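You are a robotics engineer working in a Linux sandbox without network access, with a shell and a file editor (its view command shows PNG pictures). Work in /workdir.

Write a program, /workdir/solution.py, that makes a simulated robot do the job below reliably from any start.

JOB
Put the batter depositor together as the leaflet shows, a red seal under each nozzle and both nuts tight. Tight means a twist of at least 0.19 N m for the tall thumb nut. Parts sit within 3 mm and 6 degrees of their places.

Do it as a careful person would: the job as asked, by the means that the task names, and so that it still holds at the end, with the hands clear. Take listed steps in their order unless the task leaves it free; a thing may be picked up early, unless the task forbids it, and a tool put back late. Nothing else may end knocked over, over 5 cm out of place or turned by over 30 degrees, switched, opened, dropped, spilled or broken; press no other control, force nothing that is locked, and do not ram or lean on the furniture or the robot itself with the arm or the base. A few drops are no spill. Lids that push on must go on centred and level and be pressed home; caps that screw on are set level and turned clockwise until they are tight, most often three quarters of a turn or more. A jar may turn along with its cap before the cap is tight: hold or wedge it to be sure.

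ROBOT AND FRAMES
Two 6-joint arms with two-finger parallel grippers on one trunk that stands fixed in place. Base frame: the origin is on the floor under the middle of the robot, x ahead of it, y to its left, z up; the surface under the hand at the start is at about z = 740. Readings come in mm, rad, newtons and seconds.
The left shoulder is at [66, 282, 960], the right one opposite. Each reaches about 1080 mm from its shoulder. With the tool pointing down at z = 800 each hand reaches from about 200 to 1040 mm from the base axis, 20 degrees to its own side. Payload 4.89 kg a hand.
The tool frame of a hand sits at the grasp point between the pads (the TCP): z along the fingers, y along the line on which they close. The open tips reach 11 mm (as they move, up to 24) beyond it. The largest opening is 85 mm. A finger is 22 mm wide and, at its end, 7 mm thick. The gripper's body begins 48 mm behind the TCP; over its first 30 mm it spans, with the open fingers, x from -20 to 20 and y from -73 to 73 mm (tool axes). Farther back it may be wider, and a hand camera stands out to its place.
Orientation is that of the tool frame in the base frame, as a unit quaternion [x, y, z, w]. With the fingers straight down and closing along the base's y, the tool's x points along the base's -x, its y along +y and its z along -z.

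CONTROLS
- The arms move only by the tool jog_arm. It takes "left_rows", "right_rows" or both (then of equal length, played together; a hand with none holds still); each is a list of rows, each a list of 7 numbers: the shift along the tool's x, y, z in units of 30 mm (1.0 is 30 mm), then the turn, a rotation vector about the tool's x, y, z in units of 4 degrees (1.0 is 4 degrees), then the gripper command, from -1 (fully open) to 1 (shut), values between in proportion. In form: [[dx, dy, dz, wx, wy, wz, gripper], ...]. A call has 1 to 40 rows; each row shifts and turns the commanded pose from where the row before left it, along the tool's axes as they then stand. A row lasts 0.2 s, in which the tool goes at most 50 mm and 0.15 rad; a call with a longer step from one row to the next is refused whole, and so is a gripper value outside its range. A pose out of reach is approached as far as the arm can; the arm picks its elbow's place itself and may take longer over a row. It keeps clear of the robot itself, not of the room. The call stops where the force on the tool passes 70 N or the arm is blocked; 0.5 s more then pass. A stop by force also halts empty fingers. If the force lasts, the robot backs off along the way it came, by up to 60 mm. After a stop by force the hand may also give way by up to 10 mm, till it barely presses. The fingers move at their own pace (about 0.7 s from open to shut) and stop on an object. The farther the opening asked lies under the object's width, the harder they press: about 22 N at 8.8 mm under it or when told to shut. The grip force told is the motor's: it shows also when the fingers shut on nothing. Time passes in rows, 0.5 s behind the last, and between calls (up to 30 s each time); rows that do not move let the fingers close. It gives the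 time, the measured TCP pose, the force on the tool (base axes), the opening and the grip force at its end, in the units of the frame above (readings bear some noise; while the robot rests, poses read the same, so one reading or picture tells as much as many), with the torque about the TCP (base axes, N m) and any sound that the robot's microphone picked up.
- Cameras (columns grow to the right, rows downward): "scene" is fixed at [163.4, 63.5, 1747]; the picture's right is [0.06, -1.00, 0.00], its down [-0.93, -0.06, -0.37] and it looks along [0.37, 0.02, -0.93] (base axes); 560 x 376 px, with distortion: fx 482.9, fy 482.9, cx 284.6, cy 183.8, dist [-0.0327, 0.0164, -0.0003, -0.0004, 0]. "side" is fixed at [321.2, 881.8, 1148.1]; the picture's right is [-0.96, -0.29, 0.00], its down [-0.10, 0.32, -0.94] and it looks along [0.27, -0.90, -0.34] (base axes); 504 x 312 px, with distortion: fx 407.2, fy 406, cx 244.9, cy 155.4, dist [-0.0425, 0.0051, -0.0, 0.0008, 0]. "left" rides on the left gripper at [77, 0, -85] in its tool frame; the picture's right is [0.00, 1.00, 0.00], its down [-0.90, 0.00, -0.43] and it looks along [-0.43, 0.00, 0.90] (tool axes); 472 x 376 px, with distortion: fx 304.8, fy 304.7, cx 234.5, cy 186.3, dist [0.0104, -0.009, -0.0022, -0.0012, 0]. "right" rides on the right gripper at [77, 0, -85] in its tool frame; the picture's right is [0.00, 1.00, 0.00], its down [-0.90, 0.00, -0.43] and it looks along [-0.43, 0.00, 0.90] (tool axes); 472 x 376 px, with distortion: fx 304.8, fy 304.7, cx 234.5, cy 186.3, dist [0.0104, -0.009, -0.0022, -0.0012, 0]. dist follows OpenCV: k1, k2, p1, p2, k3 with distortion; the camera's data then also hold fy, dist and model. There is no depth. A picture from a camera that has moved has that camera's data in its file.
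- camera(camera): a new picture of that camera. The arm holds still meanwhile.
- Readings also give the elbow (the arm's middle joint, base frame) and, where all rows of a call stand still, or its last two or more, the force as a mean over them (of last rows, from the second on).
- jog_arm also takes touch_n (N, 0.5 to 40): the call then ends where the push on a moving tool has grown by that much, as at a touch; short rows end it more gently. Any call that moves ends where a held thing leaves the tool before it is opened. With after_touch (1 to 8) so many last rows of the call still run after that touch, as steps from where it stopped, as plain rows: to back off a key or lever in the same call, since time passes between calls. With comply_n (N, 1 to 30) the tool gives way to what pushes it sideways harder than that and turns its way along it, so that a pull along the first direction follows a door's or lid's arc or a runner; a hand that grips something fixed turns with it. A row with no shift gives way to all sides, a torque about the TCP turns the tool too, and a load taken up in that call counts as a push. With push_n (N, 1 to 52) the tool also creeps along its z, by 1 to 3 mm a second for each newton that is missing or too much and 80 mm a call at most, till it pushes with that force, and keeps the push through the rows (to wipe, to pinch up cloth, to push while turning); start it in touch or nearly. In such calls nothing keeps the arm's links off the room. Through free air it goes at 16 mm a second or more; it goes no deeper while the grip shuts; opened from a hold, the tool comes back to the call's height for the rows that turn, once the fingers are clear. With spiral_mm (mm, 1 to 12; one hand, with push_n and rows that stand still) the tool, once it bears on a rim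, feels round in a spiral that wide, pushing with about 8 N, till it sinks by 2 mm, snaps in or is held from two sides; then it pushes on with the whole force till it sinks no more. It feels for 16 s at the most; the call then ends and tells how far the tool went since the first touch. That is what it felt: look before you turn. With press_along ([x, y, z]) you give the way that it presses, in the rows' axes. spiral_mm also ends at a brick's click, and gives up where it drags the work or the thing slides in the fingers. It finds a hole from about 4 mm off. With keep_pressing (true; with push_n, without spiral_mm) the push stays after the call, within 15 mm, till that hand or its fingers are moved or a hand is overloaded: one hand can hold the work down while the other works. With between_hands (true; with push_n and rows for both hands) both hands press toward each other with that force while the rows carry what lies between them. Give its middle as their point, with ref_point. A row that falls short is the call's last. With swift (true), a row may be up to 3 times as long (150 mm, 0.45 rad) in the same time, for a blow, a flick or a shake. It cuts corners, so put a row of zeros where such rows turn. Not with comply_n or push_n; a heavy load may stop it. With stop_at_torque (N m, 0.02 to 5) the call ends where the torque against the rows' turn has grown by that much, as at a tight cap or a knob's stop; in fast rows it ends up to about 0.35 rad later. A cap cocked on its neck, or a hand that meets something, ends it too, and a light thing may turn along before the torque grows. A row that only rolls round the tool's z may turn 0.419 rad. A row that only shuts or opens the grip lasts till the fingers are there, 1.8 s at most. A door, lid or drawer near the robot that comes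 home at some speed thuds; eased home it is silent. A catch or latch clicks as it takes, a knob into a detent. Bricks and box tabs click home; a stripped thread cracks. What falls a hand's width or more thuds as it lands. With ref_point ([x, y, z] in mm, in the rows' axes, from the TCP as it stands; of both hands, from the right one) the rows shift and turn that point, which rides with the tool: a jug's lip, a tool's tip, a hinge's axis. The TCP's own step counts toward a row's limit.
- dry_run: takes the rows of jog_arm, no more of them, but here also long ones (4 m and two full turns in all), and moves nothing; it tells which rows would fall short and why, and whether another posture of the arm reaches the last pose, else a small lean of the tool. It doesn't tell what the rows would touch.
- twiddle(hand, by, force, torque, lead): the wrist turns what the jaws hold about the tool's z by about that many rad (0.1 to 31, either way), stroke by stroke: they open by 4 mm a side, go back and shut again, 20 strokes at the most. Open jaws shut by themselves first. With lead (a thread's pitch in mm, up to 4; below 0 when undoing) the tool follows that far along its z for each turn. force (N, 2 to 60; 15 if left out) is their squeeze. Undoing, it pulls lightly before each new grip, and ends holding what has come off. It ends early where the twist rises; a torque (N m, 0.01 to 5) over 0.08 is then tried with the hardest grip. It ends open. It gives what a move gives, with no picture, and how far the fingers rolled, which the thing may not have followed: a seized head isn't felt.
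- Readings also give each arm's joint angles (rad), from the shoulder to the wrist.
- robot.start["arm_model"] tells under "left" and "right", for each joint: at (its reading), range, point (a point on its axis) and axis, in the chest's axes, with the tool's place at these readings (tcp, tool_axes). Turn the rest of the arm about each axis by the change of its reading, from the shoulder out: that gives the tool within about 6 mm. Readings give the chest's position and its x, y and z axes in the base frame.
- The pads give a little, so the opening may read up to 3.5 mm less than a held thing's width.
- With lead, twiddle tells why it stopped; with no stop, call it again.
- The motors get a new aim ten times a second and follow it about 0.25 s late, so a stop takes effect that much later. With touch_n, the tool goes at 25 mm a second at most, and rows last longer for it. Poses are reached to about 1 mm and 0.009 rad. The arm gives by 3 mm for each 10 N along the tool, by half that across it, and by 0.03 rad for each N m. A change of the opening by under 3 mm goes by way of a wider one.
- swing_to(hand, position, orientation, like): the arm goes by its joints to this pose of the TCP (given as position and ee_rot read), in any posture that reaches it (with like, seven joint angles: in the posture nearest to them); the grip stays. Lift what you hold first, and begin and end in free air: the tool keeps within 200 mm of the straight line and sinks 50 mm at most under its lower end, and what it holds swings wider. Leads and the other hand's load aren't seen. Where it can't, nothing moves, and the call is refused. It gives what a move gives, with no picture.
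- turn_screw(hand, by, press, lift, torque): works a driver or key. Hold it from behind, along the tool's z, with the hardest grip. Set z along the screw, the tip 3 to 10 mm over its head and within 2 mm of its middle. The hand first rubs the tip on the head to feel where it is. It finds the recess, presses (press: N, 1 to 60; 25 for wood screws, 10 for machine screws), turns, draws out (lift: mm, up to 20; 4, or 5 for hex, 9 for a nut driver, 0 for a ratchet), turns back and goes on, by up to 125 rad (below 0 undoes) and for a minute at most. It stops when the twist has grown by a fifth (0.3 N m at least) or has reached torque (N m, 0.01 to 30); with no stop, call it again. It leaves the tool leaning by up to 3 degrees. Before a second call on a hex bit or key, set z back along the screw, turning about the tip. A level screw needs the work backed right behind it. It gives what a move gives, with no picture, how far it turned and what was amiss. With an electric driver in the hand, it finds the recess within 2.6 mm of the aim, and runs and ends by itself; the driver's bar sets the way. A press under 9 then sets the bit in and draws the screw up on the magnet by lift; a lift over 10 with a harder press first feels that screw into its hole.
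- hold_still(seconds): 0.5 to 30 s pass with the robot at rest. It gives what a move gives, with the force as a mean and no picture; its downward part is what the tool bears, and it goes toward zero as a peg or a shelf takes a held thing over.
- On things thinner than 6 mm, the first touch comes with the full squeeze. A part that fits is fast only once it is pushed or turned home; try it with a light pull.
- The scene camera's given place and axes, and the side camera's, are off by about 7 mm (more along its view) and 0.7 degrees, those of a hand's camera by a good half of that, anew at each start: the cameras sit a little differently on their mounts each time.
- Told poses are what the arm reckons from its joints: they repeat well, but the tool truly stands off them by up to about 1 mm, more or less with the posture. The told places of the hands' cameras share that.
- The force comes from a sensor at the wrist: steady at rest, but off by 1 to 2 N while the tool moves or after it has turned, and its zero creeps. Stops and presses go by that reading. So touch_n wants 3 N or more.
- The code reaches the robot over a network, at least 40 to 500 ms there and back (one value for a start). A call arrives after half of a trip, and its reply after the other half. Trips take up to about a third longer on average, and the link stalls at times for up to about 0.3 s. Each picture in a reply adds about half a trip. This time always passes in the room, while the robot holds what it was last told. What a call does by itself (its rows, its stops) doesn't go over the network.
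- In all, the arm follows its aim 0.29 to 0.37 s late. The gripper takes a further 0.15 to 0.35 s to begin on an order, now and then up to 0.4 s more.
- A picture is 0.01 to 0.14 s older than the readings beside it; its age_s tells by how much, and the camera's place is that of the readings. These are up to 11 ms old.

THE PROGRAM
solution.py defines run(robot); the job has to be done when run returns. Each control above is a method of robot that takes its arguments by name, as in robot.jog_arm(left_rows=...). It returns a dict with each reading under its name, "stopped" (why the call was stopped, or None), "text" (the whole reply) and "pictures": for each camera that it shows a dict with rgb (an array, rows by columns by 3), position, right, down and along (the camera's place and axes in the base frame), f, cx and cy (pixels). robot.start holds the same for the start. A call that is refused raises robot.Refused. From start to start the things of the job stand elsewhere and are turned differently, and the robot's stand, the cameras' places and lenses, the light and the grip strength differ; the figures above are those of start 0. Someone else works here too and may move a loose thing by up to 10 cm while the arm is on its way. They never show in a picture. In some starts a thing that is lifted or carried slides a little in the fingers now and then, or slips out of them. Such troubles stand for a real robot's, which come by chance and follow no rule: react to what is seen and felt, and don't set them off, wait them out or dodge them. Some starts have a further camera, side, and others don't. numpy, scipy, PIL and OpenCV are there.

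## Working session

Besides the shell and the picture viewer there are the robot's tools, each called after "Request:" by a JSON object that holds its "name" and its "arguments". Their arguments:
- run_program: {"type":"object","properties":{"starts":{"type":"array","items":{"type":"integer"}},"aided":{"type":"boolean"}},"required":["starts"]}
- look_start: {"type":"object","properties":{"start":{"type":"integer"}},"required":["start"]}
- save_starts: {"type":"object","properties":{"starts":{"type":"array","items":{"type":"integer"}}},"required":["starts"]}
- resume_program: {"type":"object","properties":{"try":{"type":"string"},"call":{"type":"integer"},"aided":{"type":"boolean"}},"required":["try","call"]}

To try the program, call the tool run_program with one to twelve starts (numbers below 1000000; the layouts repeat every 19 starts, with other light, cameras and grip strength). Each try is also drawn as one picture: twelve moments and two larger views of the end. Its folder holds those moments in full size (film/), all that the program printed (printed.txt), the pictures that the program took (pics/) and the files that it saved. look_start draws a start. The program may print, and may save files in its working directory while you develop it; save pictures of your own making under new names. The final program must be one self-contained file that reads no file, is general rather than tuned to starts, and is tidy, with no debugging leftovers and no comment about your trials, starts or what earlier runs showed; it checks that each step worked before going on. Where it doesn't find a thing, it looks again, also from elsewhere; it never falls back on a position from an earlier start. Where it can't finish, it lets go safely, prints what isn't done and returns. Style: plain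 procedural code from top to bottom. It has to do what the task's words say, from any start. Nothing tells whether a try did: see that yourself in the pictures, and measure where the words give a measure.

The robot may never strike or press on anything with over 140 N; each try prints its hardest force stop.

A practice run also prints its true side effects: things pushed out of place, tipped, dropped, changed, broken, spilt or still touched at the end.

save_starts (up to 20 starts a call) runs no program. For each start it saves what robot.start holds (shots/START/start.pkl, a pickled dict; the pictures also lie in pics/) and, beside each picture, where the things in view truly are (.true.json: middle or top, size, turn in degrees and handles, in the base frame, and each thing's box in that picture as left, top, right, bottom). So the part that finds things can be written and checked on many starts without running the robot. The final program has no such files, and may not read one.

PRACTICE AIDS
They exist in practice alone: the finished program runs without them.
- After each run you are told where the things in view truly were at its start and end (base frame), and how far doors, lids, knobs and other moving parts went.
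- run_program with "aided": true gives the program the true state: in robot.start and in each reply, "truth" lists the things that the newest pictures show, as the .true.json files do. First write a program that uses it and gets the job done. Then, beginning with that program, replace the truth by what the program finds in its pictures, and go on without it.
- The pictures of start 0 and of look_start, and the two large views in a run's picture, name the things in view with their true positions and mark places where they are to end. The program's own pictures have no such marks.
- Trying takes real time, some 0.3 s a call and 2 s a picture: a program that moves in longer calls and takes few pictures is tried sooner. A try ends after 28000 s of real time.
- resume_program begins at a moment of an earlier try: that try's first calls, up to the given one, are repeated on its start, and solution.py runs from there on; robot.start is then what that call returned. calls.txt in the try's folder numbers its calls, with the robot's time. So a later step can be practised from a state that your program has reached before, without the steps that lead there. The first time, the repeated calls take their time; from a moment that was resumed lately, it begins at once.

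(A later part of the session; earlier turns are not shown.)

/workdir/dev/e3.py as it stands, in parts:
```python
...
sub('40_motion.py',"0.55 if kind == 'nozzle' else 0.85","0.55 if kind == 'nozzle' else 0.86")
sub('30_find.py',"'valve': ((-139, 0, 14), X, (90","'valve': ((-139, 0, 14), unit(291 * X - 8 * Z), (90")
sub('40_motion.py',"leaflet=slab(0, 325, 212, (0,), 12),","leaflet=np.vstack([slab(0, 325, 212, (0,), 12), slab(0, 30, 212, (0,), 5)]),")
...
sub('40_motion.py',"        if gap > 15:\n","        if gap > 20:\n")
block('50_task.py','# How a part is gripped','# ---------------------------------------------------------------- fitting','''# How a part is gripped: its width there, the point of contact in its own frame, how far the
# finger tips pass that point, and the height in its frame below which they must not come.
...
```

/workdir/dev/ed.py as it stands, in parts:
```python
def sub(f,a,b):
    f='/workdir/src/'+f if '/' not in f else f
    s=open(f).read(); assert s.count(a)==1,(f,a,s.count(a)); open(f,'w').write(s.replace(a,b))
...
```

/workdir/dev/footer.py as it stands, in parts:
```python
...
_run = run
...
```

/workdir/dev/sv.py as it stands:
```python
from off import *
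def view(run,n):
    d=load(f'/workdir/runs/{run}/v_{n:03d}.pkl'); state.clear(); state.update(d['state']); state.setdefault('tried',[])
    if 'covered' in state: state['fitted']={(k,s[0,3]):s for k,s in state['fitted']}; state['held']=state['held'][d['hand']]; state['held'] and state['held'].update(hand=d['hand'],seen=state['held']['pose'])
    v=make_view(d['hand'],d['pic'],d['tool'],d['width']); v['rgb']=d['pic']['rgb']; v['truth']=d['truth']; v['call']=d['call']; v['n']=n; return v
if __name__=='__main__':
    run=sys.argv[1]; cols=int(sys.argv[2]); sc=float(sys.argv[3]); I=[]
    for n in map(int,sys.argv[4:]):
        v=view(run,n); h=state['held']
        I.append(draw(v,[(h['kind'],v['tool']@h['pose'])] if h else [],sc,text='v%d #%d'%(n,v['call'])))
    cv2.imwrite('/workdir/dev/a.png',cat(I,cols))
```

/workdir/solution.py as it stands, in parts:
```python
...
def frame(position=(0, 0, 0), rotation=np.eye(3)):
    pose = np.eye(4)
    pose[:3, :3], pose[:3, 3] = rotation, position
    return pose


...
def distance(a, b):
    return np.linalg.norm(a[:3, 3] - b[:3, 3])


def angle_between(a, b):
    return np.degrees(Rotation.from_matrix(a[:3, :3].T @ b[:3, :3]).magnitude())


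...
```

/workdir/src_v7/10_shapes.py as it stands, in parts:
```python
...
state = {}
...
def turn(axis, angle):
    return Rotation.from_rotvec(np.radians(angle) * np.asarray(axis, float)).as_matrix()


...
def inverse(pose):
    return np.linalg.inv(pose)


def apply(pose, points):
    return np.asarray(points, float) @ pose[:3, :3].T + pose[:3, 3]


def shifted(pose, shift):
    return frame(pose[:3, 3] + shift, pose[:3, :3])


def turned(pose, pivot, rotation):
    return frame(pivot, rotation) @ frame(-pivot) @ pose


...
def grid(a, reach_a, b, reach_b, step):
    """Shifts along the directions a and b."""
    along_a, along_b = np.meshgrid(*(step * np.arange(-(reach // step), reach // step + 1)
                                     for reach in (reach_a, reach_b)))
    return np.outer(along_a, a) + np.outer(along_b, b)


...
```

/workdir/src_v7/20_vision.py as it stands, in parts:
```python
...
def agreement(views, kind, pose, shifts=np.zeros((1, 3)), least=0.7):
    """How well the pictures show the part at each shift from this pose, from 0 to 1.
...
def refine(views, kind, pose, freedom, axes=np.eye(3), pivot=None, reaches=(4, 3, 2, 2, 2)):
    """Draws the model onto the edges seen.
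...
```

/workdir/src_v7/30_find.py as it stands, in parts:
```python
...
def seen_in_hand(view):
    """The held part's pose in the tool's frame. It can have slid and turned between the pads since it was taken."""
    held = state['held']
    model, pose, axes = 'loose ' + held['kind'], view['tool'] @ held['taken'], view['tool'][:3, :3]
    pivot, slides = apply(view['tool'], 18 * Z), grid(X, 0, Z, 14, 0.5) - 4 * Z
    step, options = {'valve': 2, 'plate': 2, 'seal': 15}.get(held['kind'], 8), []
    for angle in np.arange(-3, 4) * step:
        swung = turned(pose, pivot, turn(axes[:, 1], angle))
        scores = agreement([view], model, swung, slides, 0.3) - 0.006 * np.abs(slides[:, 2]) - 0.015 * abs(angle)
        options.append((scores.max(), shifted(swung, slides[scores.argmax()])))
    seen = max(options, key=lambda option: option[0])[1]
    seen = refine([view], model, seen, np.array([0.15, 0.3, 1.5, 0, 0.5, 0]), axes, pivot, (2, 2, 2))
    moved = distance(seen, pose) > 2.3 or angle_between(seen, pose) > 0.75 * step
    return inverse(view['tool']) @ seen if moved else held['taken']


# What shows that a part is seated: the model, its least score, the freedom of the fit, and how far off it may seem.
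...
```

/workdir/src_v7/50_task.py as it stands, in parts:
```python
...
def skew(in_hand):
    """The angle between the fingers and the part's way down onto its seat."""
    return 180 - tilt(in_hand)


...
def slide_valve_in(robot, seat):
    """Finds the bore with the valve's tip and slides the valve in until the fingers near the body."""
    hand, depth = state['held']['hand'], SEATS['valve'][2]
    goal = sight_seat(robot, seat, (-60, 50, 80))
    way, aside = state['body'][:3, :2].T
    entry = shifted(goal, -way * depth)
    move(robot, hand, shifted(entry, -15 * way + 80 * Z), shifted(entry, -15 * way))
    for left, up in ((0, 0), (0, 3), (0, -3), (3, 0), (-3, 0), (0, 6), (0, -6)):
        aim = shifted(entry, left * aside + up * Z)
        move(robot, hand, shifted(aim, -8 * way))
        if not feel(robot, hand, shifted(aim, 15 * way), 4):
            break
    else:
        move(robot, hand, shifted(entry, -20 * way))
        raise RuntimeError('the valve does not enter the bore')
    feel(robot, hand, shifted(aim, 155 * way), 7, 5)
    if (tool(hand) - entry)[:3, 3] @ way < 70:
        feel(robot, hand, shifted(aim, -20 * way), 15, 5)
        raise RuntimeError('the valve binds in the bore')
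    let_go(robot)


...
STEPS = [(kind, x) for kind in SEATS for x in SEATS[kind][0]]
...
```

View /workdir/dev/a.png

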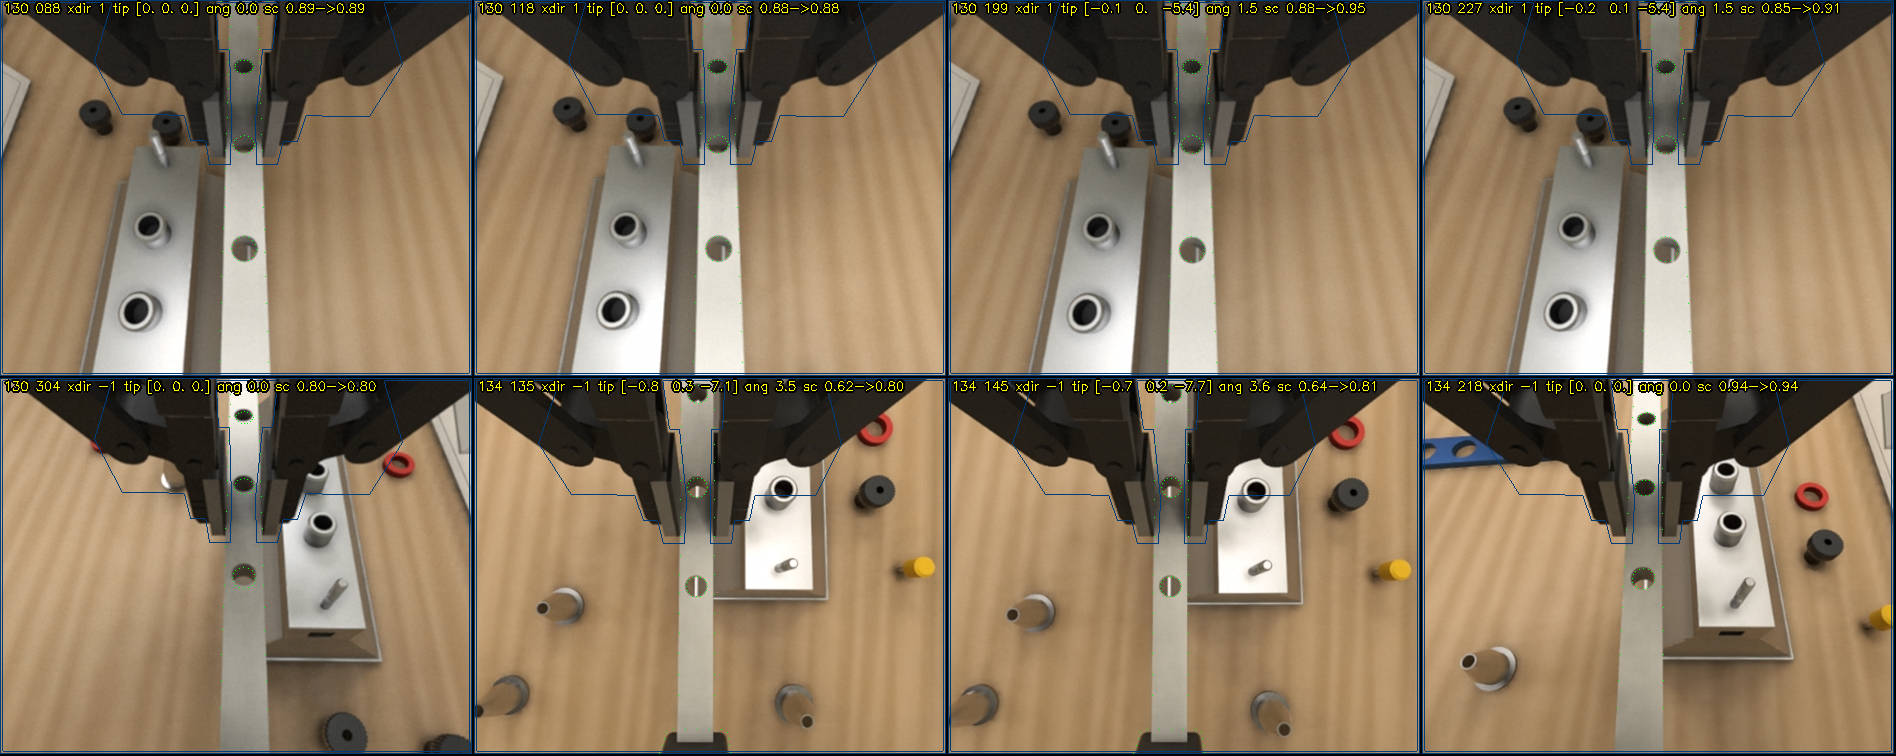

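```bash
cd /workdir/dev && cat > t36.py <<'E'
from sv import *
import re
def raw(view):
    held = state['held']
    model, pose, axes = 'loose valve', view['tool'] @ held['taken'], view['tool'][:3, :3]
    pivot, slides = apply(view['tool'], 18 * Z), grid(X, 0, Z, 14, 0.5) - 4 * Z
    options=[]
    for angle in np.arange(-3, 4) * 2:
        swung = turned(pose, pivot, turn(axes[:, 1], angle))
        scores = agreement([view], model, swung, slides, 0.3) - 0.006 * np.abs(slides[:, 2]) - 0.015 * abs(angle)
        options.append((scores.max(), shifted(swung, slides[scores.argmax()])))
    s0 = max(options, key=lambda option: option[0])[1]
    out=[]
    for fr in ([0.15, 0.3, 1.5, 0, 0.5, 0],[0.8, 0.5, 1.5, 0, 0.5, 0.3]):
        seen = refine([view], model, s0, np.array(fr), axes, pivot, (2, 2, 2))
        d=inverse(pose)@seen
        out.append('tip %5.1f grip %4.1f %4.1f sc %.2f'%((apply(d,[152,0,6])[2]-6),*(apply(d,[-30,0,6])-[-30,0,6])[::2],agreement([view],model,seen,least=.3)[0]))
    return '%.2f | '%agreement([view],model,pose,least=.3)[0]+' | '.join(out)
for f in sorted(glob.glob('/workdir/runs/0[12]*/log.txt')):
    run=f.split('/')[-2]; L=open(f).readlines()
    if run<'018': continue
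    for i,l in enumerate(L):
        if '> slide_valve_in' not in l: continue
        blk=[]
        for m in L[i+1:]:
            if not m.startswith(' '): break
            blk.append(m)
        m=re.search(r'seen_in_hand v(\d+)',''.join(blk))
        if not m: continue
        try: v=view(run,int(m[1]))
        except Exception: continue
        if 'taken' not in state['held']: continue
        n=sum("'touch_n': 4" in b for b in blk); err=[b.split('Error')[-1][:26] for b in blk if '! slide' in b]
        T=[t for t in v['truth'] or [] if t['name']=='slide valve']
        used=not np.allclose(seen_in_hand(v),state['held']['taken'])
        print(run[1:3]+run[9:].rjust(4),'%2.0f'%state['held']['taken'][0,0],'p%2.0f'%skew(state['held']['taken']),raw(v),'U' if used else '-','n',n,'T',T and T[0]['tilt'],*err)
E
python t36.py | sed 's/\[\]//'
```

```text
21  64 -1 p 0 0.97 | tip   0.6 grip -0.0 -0.4 sc 0.99 | tip   0.3 grip -0.2 -0.1 sc 0.99 - n 1 T 0
22  57 -1 p 0 0.91 | tip   0.6 grip -0.0 -0.8 sc 0.98 | tip   0.4 grip -0.5 -0.3 sc 0.98 - n 1 T 0
22  61  1 p 0 0.68 | tip   2.8 grip -0.1  1.6 sc 0.84 | tip  -0.1 grip -1.1  0.4 sc 0.89 - n 1 T 0
22  62 -1 p 0 0.98 | tip  -0.3 grip  0.0  0.2 sc 0.99 | tip  -0.1 grip  0.3 -0.1 sc 0.99 - n 1 T 0
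22  65 -1 p 0 0.96 | tip   1.6 grip -0.0  0.0 sc 0.97 | tip   1.5 grip -0.4  0.4 sc 0.97 - n 1 T 0
22  66 -1 p 0 0.95 | tip   0.2 grip -0.0 -0.2 sc 0.96 | tip   0.2 grip -0.1 -0.1 sc 0.96 - n 1 T 1 ('the valve binds in the b
22  66 -1 p 0 0.56 | tip   0.1 grip -0.0 -2.1 sc 0.95 | tip   0.0 grip -0.3 -1.7 sc 0.95 - n 1 T 1
23  67  1 p 0 0.74 | tip  -0.8 grip  0.1 -0.4 sc 0.89 | tip  -0.2 grip  0.3 -0.1 sc 0.89 - n 1 T 1
23  68  1 p 0 0.57 | tip  -0.6 grip -0.0 -2.0 sc 0.88 | tip  -1.5 grip -0.2 -2.3 sc 0.89 - n 1 T 1
23  69 -1 p 0 0.98 | tip   0.3 grip  0.0  0.1 sc 0.98 | tip   0.3 grip  0.0  0.0 sc 0.98 - n 1 T 0
23  70 -1 p 0 0.92 | tip  -0.2 grip  0.0  0.3 sc 0.96 | tip  -0.1 grip  0.2  0.1 sc 0.96 - n 1 T 0
23  71  1 p 0 0.77 | tip   2.3 grip -0.1  1.5 sc 0.87 | tip   0.7 grip -0.6  0.9 sc 0.87 - n 1 T 0
23  72 -1 p 0 0.95 | tip  -0.2 grip -0.0  0.4 sc 0.97 | tip  -0.1 grip  0.2  0.1 sc 0.97 - n 1 T 0
23  73  1 p 0 0.75 | tip   2.6 grip -0.1  1.8 sc 0.87 | tip   1.1 grip -0.5  1.3 sc 0.87 - n 1 T 0
23  74 -1 p 0 0.95 | tip   0.3 grip -0.0  0.1 sc 0.95 | tip   0.3 grip -0.0  0.1 sc 0.95 - n 1 T 1
24  57 -1 p 0 0.98 | tip   0.3 grip  0.0  0.4 sc 0.99 | tip   0.4 grip  0.2  0.2 sc 0.99 - n 1 T 1
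24  75  1 p 0 0.83 | tip  -2.1 grip  0.1 -0.9 sc 0.94 | tip  -1.1 grip  0.4 -0.5 sc 0.94 - n 0 T 0 ('test drop')

24  76 -1 p 8 0.97 | tip   1.1 grip  0.0 -0.1 sc 0.98 | tip   1.0 grip -0.2  0.2 sc 0.99 - n 1 T 0
24  77 -1 p 0 0.96 | tip   0.9 grip -0.0  0.2 sc 0.98 | tip   0.8 grip -0.2  0.5 sc 0.98 - n 1 T 0
24  78 -1 p 0 0.97 | tip  -0.6 grip  0.0  0.0 sc 0.97 | tip  -0.5 grip  0.2 -0.2 sc 0.97 - n 1 T 0
24  79 -1 p 0 0.98 | tip   0.4 grip -0.0  0.1 sc 0.98 | tip   0.4 grip -0.1  0.1 sc 0.98 - n 1 T 0
24  80  1 p 0 0.89 | tip  -4.2 grip -0.1 -0.7 sc 0.95 | tip  -5.3 grip -0.4 -1.1 sc 0.95 - n 1 T 0
24  81 -1 p 0 0.84 | tip  -0.1 grip  0.0  0.7 sc 0.95 | tip   0.2 grip  0.3  0.3 sc 0.96 - n 1 T 0
25  57 -1 p 0 0.94 | tip   0.1 grip -0.0 -0.6 sc 0.98 | tip  -0.0 grip -0.1 -0.6 sc 0.98 - n 1 T 1
25  75  1 p 0 0.79 | tip  -2.3 grip  0.0 -1.2 sc 0.96 | tip  -1.3 grip  0.5 -0.7 sc 0.97 - n 0 T 0 ('test drop')

25  75 -1 p 0 0.98 | tip   0.3 grip  0.0  0.6 sc 0.99 | tip   0.5 grip  0.4  0.2 sc 0.99 - n 1 T 0
25  76 -1 p 0 0.97 | tip   1.1 grip -0.0  0.0 sc 0.98 | tip   1.1 grip -0.3  0.4 sc 0.98 - n 1 T 0
25  79 -1 p 0 0.98 | tip  -0.1 grip  0.0  0.5 sc 0.98 | tip   0.0 grip  0.2  0.3 sc 0.98 - n 1 T 1
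25  81 -1 p 0 0.95 | tip  -0.6 grip  0.0  0.0 sc 0.96 | tip  -0.5 grip  0.2 -0.2 sc 0.96 - n 1 T 0
25  82  1 p 0 0.44 | tip  -7.1 grip  0.0 -3.5 sc 0.96 | tip  -7.6 grip -0.2 -3.8 sc 0.96 U n 7 T 0 ('the valve binds in the b
25  82  1 p 0 0.44 | tip  -6.4 grip -0.1 -3.1 sc 0.97 | tip  -6.9 grip -0.2 -3.3 sc 0.96 U n 3 T 2
28 106  1 p 0 0.95 | tip   0.6 grip -0.0  0.8 sc 0.98 | tip   0.4 grip -0.1  0.7 sc 0.98 - n 1 T 
28 107 -1 p 0 0.96 | tip  -0.0 grip -0.0 -0.4 sc 0.98 | tip  -0.0 grip -0.1 -0.3 sc 0.98 - n 1 T 
28 108 -1 p 0 0.93 | tip   0.5 grip  0.0 -0.2 sc 0.95 | tip   0.3 grip -0.1 -0.1 sc 0.95 - n 1 T 
28 109  1 p 0 0.89 | tip  -1.0 grip -0.0 -0.1 sc 0.90 | tip  -0.7 grip -0.0 -0.1 sc 0.89 - n 1 T 
28 110 -1 p 0 0.95 | tip   0.6 grip -0.0  0.3 sc 0.96 | tip   0.6 grip -0.0  0.3 sc 0.96 - n 1 T 
28 111  1 p 0 0.88 | tip  -3.6 grip -0.1  0.1 sc 0.90 | tip  -4.0 grip -0.3 -0.2 sc 0.91 - n 1 T 
28 112 -1 p 0 0.96 | tip   0.0 grip -0.0 -0.4 sc 0.97 | tip   0.1 grip -0.1 -0.3 sc 0.97 - n 1 T 
28 113  1 p 1 0.89 | tip  -2.1 grip  0.1 -0.6 sc 0.94 | tip  -0.5 grip  0.6  0.1 sc 0.95 - n 1 T 
28 114 -1 p 0 0.82 | tip   0.2 grip -0.0 -1.2 sc 0.98 | tip   0.2 grip -0.5 -0.7 sc 0.98 - n 1 T 
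28 115 -1 p 0 0.96 | tip   0.4 grip -0.0 -0.1 sc 0.97 | tip   0.4 grip -0.2  0.1 sc 0.97 - n 1 T 
28 116 -1 p 0 0.95 | tip  -0.1 grip  0.0  0.3 sc 0.96 | tip   0.0 grip  0.3 -0.0 sc 0.96 - n 1 T 
28 117 -1 p 0 0.95 | tip  -0.1 grip -0.0  0.2 sc 0.99 | tip   0.1 grip  0.1  0.1 sc 0.99 - n 1 T 
29  83 -1 p 0 0.98 | tip   1.0 grip -0.0  0.6 sc 0.99 | tip   1.1 grip -0.2  0.7 sc 0.98 - n 1 T 0
29  84 -1 p 0 0.98 | tip  -0.5 grip  0.0  0.4 sc 0.99 | tip  -0.4 grip  0.2  0.1 sc 0.99 - n 7 T 1 ('the valve does not enter
29  84 -1 p 0 0.28 | tip  -0.6 grip  0.1 -5.9 sc 0.98 | tip  -0.5 grip  0.2 -6.2 sc 0.98 U n 1 T 2
29  85 -1 p 0 0.95 | tip   0.7 grip  0.0  0.7 sc 0.97 | tip   0.8 grip  0.0  0.6 sc 0.98 - n 1 T 0 ('the valve binds in the b
29  85 -1 p 0 0.45 | tip  -1.1 grip  0.0 -2.8 sc 0.95 | tip  -1.0 grip -0.3 -2.4 sc 0.96 U n 1 T 1
29  86  1 p 0 0.68 | tip  -0.8 grip  0.0  0.4 sc 0.95 | tip   0.3 grip  0.2  0.7 sc 0.95 - n 1 T 0
29  87  1 p 0 0.90 | tip  -2.3 grip -0.2  0.6 sc 0.93 | tip  -3.1 grip -0.7  0.0 sc 0.94 - n 1 T 0
29  88 -1 p 0 0.95 | tip  -0.3 grip  0.0  0.5 sc 0.95 | tip   0.0 grip  0.4  0.1 sc 0.96 - n 1 T 0
29  89 -1 p 0 0.95 | tip  -0.0 grip  0.0  0.4 sc 0.96 | tip   0.1 grip  0.2  0.2 sc 0.96 - n 1 T 0
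29  90  1 p 0 0.93 | tip   0.5 grip -0.0  0.5 sc 0.92 | tip   0.2 grip -0.1  0.4 sc 0.92 - n 1 T 0
```

```bash
cd /workdir/dev && python - <<'E'
from ed import *
sub('50_task.py','''    """Finds the bore with the valve's tip and slides the valve in until the fingers near the body."""
''','''    """Finds the bore with the valve's tip and slides the valve in until the fingers near the body.

    What is least sure is the valve's slope in the fingers, so the tip is raised and lowered by tilting the hand.
    """
''')
sub('50_task.py','''    for left, up in ((0, 0), (0, 3), (0, -3), (3, 0), (-3, 0), (0, 6), (0, -6)):
        aim = shifted(entry, left * aside + up * Z)
''','''    for left, dip in ((0, 0), (0, 1), (0, -1), (0, 2), (0, -2), (3, 0), (-3, 0)):
        aim = shifted(turned(entry, entry[:3, 3], turn(aside, dip)), left * aside)
''')
sub('30_find.py','''    moved = distance(seen, pose) > 2.3 or angle_between(seen, pose) > 0.75 * step
''','''    moved = distance(seen, pose) > 2.3 or angle_between(seen, pose) > 0.75 * step
    if held['kind'] == 'valve':
        moved &= agreement([view], model, seen, least=0.3)[0] > agreement([view], model, pose, least=0.3)[0] + 0.12
''')
E
cat > x13.py <<'E'

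def experiment(robot):
    g = globals()
    del STEPS[1:]
    body = [t for t in robot.start['truth'] if t['name'] == 'depositor body'][0]['centre']
    err = {657: 2.0, 715: -1.6, 621: -2.0, 780: 1.4}
    e = [v for k, v in err.items() if abs(body[0] - k) < 1.5]
    inner = g['seen_in_hand']
    if e:
        print('forced tilt error', e[0])
        g['seen_in_hand'] = lambda view: inner(view) @ frame([-30, 0, 6], turn(Y, e[0])) @ frame([30, 0, -6])
    _run(robot)
E
cd .. && bash dev/build.sh dev dev/x13.py && grep -n "^def experiment" solution.py
```

```text
1601:def experiment(robot):
```

Request:
{"name": "run_program", "arguments": {"starts": [130,134,131,139,137,135], "aided": true}}

```text
start 130: the program ran to its end; ended at 273 s after 114 calls; force stops 0; side effects: none; picture: runs/032_start130/film.png
truly, at the start (base frame, mm): depositor body middle [665.0, -150.0, 793.0], turned -90.0 degrees; slide valve middle [532.0, -351.0, 754.0], turned 92.0 degrees; stop pin middle [825.0, 69.0, 757.0], turned -45.0 degrees; red seal middle [776.0, -85.0, 744.0], turned -76.0 degrees; steel nozzle middle [550.0, -104.0, 759.0], turned -152.0 degrees; red seal middle [639.0, 144.0, 744.0], turned 145.0 degrees; steel nozzle middle [655.0, -420.0, 759.0], turned -29.0 degrees; red seal middle [467.0, -53.0, 744.0], turned -12.0 degrees; steel nozzle middle [773.0, -446.0, 759.0], turned -54.0 degrees; red seal middle [553.0, -50.0, 744.0], turned 87.0 degrees; steel nozzle middle [914.0, -494.0, 759.0], turned 33.0 degrees; clamp plate middle [443.0, 80.0, 744.0], turned 144.0 degrees; tall thumb nut middle [748.0, -340.0, 754.0], turned -108.0 degrees; tall thumb nut middle [682.0, -329.0, 754.0], turned 111.0 degrees; pin block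 middle [780.0, 45.0, 751.0], turned -90.0 degrees
truly, at the end (base frame, mm): depositor body middle [665.0, -150.0, 793.0], turned -90.0 degrees; slide valve middle [665.0, -151.0, 804.0], turned -90.0 degrees; stop pin middle [825.0, 69.0, 757.0], turned -45.0 degrees; red seal middle [776.0, -85.0, 744.0], turned -76.0 degrees; steel nozzle middle [550.0, -104.0, 759.0], turned -152.0 degrees; red seal middle [639.0, 144.0, 744.0], turned 145.0 degrees; steel nozzle middle [655.0, -420.0, 759.0], turned -29.0 degrees; red seal middle [467.0, -53.0, 744.0], turned -12.0 degrees; steel nozzle middle [773.0, -446.0, 759.0], turned -54.0 degrees; red seal middle [553.0, -50.0, 744.0], turned 87.0 degrees; steel nozzle middle [914.0, -494.0, 759.0], turned 33.0 degrees; clamp plate middle [443.0, 80.0, 744.0], turned 144.0 degrees; tall thumb nut middle [748.0, -340.0, 754.0], turned -108.0 degrees; tall thumb nut middle [682.0, -329.0, 754.0], turned 111.0 degrees; grinding cone middle [575.0, -710.0, 751.0], turned -90.0 degrees
Trouble: the valve binds in the bore.
The depositor is put together and both nuts are tight.

start 134: the program ran to its end; ended at 222 s after 89 calls; force stops 0; side effects: none; picture: runs/032_start134/film.png
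truly, at the start (base frame, mm): depositor body middle [607.0, 24.0, 793.0], turned 93.0 degrees; slide valve middle [495.0, -136.0, 754.0], turned -90.0 degrees; stop pin middle [732.0, -76.0, 757.0], turned 151.0 degrees; red seal middle [709.0, 51.0, 744.0], turned -1.0 degrees; steel nozzle middle [444.0, -121.0, 759.0], turned -145.0 degrees; red seal middle [623.0, 256.0, 744.0], turned -47.0 degrees; steel nozzle middle [404.0, -197.0, 759.0], turned 23.0 degrees; red seal middle [818.0, 299.0, 744.0], turned 155.0 degrees; steel nozzle middle [643.0, -193.0, 759.0], turned -39.0 degrees; red seal middle [496.0, 254.0, 744.0], turned 14.0 degrees; steel nozzle middle [632.0, -329.0, 759.0], turned -90.0 degrees; clamp plate middle [373.0, 99.0, 744.0], turned -172.0 degrees; tall thumb nut middle [701.0, -14.0, 754.0], turned -9.0 degrees; tall thumb nut middle [649.0, -283.0, 754.0], turned 7.0 degrees; pin block middle [730.0, 245.0, 751.0], turned -90.0 degrees; leaflet middle [879.0, 0.0, 873.0], turned -90.0 degrees
truly, at the end (base frame, mm): depositor body middle [607.0, 24.0, 793.0], turned 93.0 degrees; slide valve middle [607.0, 23.0, 804.0], turned -87.0 degrees; stop pin middle [732.0, -76.0, 757.0], turned 151.0 degrees; red seal middle [709.0, 51.0, 744.0], turned -1.0 degrees; steel nozzle middle [444.0, -121.0, 759.0], turned -145.0 degrees; red seal middle [623.0, 256.0, 744.0], turned -47.0 degrees; steel nozzle middle [404.0, -197.0, 759.0], turned 23.0 degrees; red seal middle [818.0, 299.0, 744.0], turned 155.0 degrees; steel nozzle middle [643.0, -193.0, 759.0], turned -39.0 degrees; red seal middle [496.0, 254.0, 744.0], turned 14.0 degrees; steel nozzle middle [632.0, -329.0, 759.0], turned -90.0 degrees; clamp plate middle [373.0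, 99.0, 744.0], turned -172.0 degrees; tall thumb nut middle [701.0, -14.0, 754.0], turned -9.0 degrees; tall thumb nut middle [649.0, -283.0, 754.0], turned 7.0 degrees; grinding cone middle [525.0, -510.0, 751.0], turned -90.0 degrees; flour drawer middle [542.0, -606.0, 760.0], turned -84.0 degrees
The depositor is put together and both nuts are tight.

start 131: the program ran to its end; ended at 212 s after 95 calls; force stops 0; side effects: none; picture: runs/032_start131/film.png
truly, at the start (base frame, mm): depositor body middle [657.0, 104.0, 793.0], turned -90.0 degrees; slide valve middle [479.0, -179.0, 754.0], turned -153.0 degrees; stop pin middle [630.0, 393.0, 757.0], turned 45.0 degrees; red seal middle [780.0, 216.0, 744.0], turned -36.0 degrees; steel nozzle middle [761.0, -13.0, 759.0], turned 97.0 degrees; red seal middle [689.0, 282.0, 744.0], turned -97.0 degrees; steel nozzle middle [501.0, 52.0, 759.0], turned 55.0 degrees; red seal middle [718.0, 430.0, 744.0], turned 93.0 degrees; steel nozzle middle [891.0, -232.0, 759.0], turned -14.0 degrees; red seal middle [454.0, 282.0, 744.0], turned -169.0 degrees; steel nozzle middle [786.0, 138.0, 759.0], turned 121.0 degrees; clamp plate middle [431.0, 153.0, 744.0], turned -174.0 degrees; tall thumb nut middle [732.0, -187.0, 754.0], turned 148.0 degrees; tall thumb nut middle [743.0, -126.0, 754.0], turned -3.0 degrees; pin block middle [780.0, 295.0, 751.0], turned -90.0 degrees; leaflet middle [929.0, 50.0, 873.0], turned -90.0 degrees
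truly, at the end (base frame, mm): depositor body middle [657.0, 104.0, 793.0], turned -90.0 degrees; slide valve middle [657.0, 104.0, 804.0], turned -90.0 degrees; stop pin middle [630.0, 393.0, 757.0], turned 45.0 degrees; red seal middle [780.0, 216.0, 744.0], turned -36.0 degrees; steel nozzle middle [761.0, -13.0, 759.0], turned 97.0 degrees; red seal middle [689.0, 282.0, 744.0], turned -97.0 degrees; steel nozzle middle [501.0, 52.0, 759.0], turned 55.0 degrees; red seal middle [718.0, 430.0, 744.0], turned 93.0 degrees; steel nozzle middle [891.0, -232.0, 759.0], turned -14.0 degrees; red seal middle [454.0, 282.0, 744.0], turned -169.0 degrees; steel nozzle middle [786.0, 138.0, 759.0], turned 121.0 degrees; clamp plate middle [431.0, 153.0, 744.0], turned -174.0 degrees; tall thumb nut middle [732.0, -187.0, 754.0], turned 148.0 degrees; tall thumb nut middle [743.0, -126.0, 754.0], turned -3.0 degrees; grinding cone middle [575.0, -460.0, 751.0], turned -90.0 degrees; flour drawer middle [592.0, -556.0, 760.0], turned -84.0 degrees
forced tilt error 2.0
The depositor is put together and both nuts are tight.

start 139: the program ran to its end; ended at 229 s after 97 calls; force stops 0; side effects: none; picture: runs/032_start139/film.png
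truly, at the start (base frame, mm): depositor body middle [715.0, 50.0, 793.0], turned -90.0 degrees; slide valve middle [614.0, -157.0, 754.0], turned 94.0 degrees; stop pin middle [564.0, 178.0, 757.0], turned 18.0 degrees; red seal middle [588.0, 225.0, 744.0], turned -1.0 degrees; steel nozzle middle [816.0, 11.0, 759.0], turned -57.0 degrees; red seal middle [670.0, 287.0, 744.0], turned 67.0 degrees; steel nozzle middle [881.0, -208.0, 759.0], turned 20.0 degrees; red seal middle [822.0, 161.0, 744.0], turned -5.0 degrees; steel nozzle middle [751.0, -226.0, 759.0], turned 0.0 degrees; red seal middle [764.0, 230.0, 744.0], turned -167.0 degrees; steel nozzle middle [832.0, -151.0, 759.0], turned -159.0 degrees; clamp plate middle [505.0, -55.0, 744.0], turned 79.0 degrees; tall thumb nut middle [731.0, -335.0, 754.0], turned -31.0 degrees; tall thumb nut middle [766.0, -143.0, 754.0], turned 144.0 degrees; grinding ring middle [705.0, -500.0, 755.0], turned -90.0 degrees; bronze bush middle [795.0, -485.0, 760.0], turned -90.0 degrees
truly, at the end (base frame, mm): depositor body middle [715.0, 50.0, 793.0], turned -90.0 degrees; slide valve middle [715.0, 49.0, 804.0], turned -90.0 degrees; stop pin middle [564.0, 178.0, 757.0], turned 18.0 degrees; red seal middle [588.0, 225.0, 744.0], turned -1.0 degrees; steel nozzle middle [816.0, 11.0, 759.0], turned -57.0 degrees; red seal middle [670.0, 287.0, 744.0], turned 67.0 degrees; steel nozzle middle [881.0, -208.0, 759.0], turned 20.0 degrees; red seal middle [822.0, 161.0, 744.0], turned -5.0 degrees; steel nozzle middle [751.0, -226.0, 759.0], turned 0.0 degrees; red seal middle [764.0, 230.0, 744.0], turned -167.0 degrees; steel nozzle middle [832.0, -151.0, 759.0], turned -159.0 degrees; clamp plate middle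 [505.0, -55.0, 744.0], turned 79.0 degrees; tall thumb nut middle [731.0, -335.0, 754.0], turned -31.0 degrees; tall thumb nut middle [766.0, -143.0, 754.0], turned 144.0 degrees; grinding cone middle [625.0, -510.0, 751.0], turned -90.0 degrees; flour drawer middle [642.0, -606.0, 760.0], turned -84.0 degrees
forced tilt error -1.6
The depositor is put together and both nuts are tight.

start 137: the program ran to its end; ended at 212 s after 96 calls; force stops 0; side effects: none; picture: runs/032_start137/film.png
truly, at the start (base frame, mm): depositor body middle [621.0, -33.0, 793.0], turned -94.0 degrees; slide valve middle [393.0, -172.0, 754.0], turned 33.0 degrees; stop pin middle [858.0, 182.0, 757.0], turned 48.0 degrees; red seal middle [722.0, 88.0, 744.0], turned -86.0 degrees; steel nozzle middle [461.0, -374.0, 759.0], turned -3.0 degrees; red seal middle [512.0, 166.0, 744.0], turned -2.0 degrees; steel nozzle middle [640.0, -213.0, 759.0], turned -178.0 degrees; red seal middle [707.0, 281.0, 744.0], turned -116.0 degrees; steel nozzle middle [711.0, -433.0, 759.0], turned -125.0 degrees; red seal middle [597.0, 196.0, 744.0], turned -14.0 degrees; steel nozzle middle [580.0, -233.0, 759.0], turned 72.0 degrees; clamp plate middle [374.0, 90.0, 744.0], turned -65.0 degrees; tall thumb nut middle [495.0, -314.0, 754.0], turned -13.0 degrees; tall thumb nut middle [678.0, -269.0, 754.0], turned -102.0 degrees; leaflet middle [874.0, -97.0, 873.0], turned -89.0 degrees; pin block middle [730.0, 145.0, 751.0], turned -90.0 degrees
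truly, at the end (base frame, mm): depositor body middle [621.0, -33.0, 793.0], turned -94.0 degrees; slide valve middle [621.0, -34.0, 804.0], turned -94.0 degrees; stop pin middle [858.0, 182.0, 757.0], turned 48.0 degrees; red seal middle [722.0, 88.0, 744.0], turned -86.0 degrees; steel nozzle middle [461.0, -374.0, 759.0], turned -3.0 degrees; red seal middle [512.0, 166.0, 744.0], turned -2.0 degrees; steel nozzle middle [640.0, -213.0, 759.0], turned -178.0 degrees; red seal middle [707.0, 281.0, 744.0], turned -116.0 degrees; steel nozzle middle [711.0, -433.0, 759.0], turned -125.0 degrees; red seal middle [597.0, 196.0, 744.0], turned -14.0 degrees; steel nozzle middle [580.0, -233.0, 759.0], turned 72.0 degrees; clamp plate middle [374.0, 90.0, 744.0], turned -65.0 degrees; tall thumb nut middle [495.0, -314.0, 754.0], turned -13.0 degrees; tall thumb nut middle [678.0, -269.0, 754.0], turned -102.0 degrees; grinding cone middle [525.0, -610.0, 751.0], turned -90.0 degrees; grinding ring middle [605.0, -600.0, 755.0], turned -90.0 degrees
forced tilt error -2.0
The depositor is put together and both nuts are tight.

start 135: the program ran to its end; ended at 206 s after 91 calls; force stops 0; side effects: none; picture: runs/032_start135/film.png
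truly, at the start (base frame, mm): depositor body middle [780.0, 61.0, 793.0], turned -81.0 degrees; slide valve middle [789.0, -293.0, 754.0], turned -114.0 degrees; stop pin middle [749.0, 320.0, 757.0], turned 83.0 degrees; red seal middle [878.0, 328.0, 744.0], turned 106.0 degrees; steel nozzle middle [650.0, 138.0, 759.0], turned 19.0 degrees; red seal middle [638.0, 26.0, 744.0], turned 148.0 degrees; steel nozzle middle [637.0, -325.0, 759.0], turned 130.0 degrees; red seal middle [756.0, 245.0, 744.0], turned 46.0 degrees; steel nozzle middle [524.0, -127.0, 759.0], turned 61.0 degrees; red seal middle [685.0, 254.0, 744.0], turned 70.0 degrees; steel nozzle middle [638.0, -216.0, 759.0], turned 161.0 degrees; clamp plate middle [451.0, 149.0, 744.0], turned -25.0 degrees; tall thumb nut middle [623.0, -143.0, 754.0], turned 22.0 degrees; tall thumb nut middle [543.0, -227.0, 754.0], turned 19.0 degrees; grinding ring middle [705.0, -500.0, 755.0], turned -90.0 degrees; grinding cone middle [625.0, -510.0, 751.0], turned -90.0 degrees
truly, at the end (base frame, mm): depositor body middle [780.0, 61.0, 793.0], turned -81.0 degrees; slide valve middle [779.0, 60.0, 804.0], turned -81.0 degrees; stop pin middle [749.0, 320.0, 757.0], turned 83.0 degrees; red seal middle [878.0, 328.0, 744.0], turned 106.0 degrees; steel nozzle middle [650.0, 138.0, 759.0], turned 19.0 degrees; red seal middle [638.0, 26.0, 744.0], turned 148.0 degrees; steel nozzle middle [637.0, -325.0, 759.0], turned 130.0 degrees; red seal middle [756.0, 245.0, 744.0], turned 46.0 degrees; steel nozzle middle [524.0, -127.0, 759.0], turned 61.0 degrees; red seal middle [685.0, 254.0, 744.0], turned 70.0 degrees; steel nozzle middle [638.0, -216.0, 759.0], turned 161.0 degrees; clamp plate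 middle [451.0, 149.0, 744.0], turned -25.0 degrees; tall thumb nut middle [623.0, -143.0, 754.0], turned 22.0 degrees; tall thumb nut middle [543.0, -227.0, 754.0], turned 19.0 degrees; grinding cone middle [625.0, -510.0, 751.0], turned -90.0 degrees; flour drawer middle [642.0, -606.0, 760.0], turned -84.0 degrees
forced tilt error 1.4
The depositor is put together and both nuts are tight.
```

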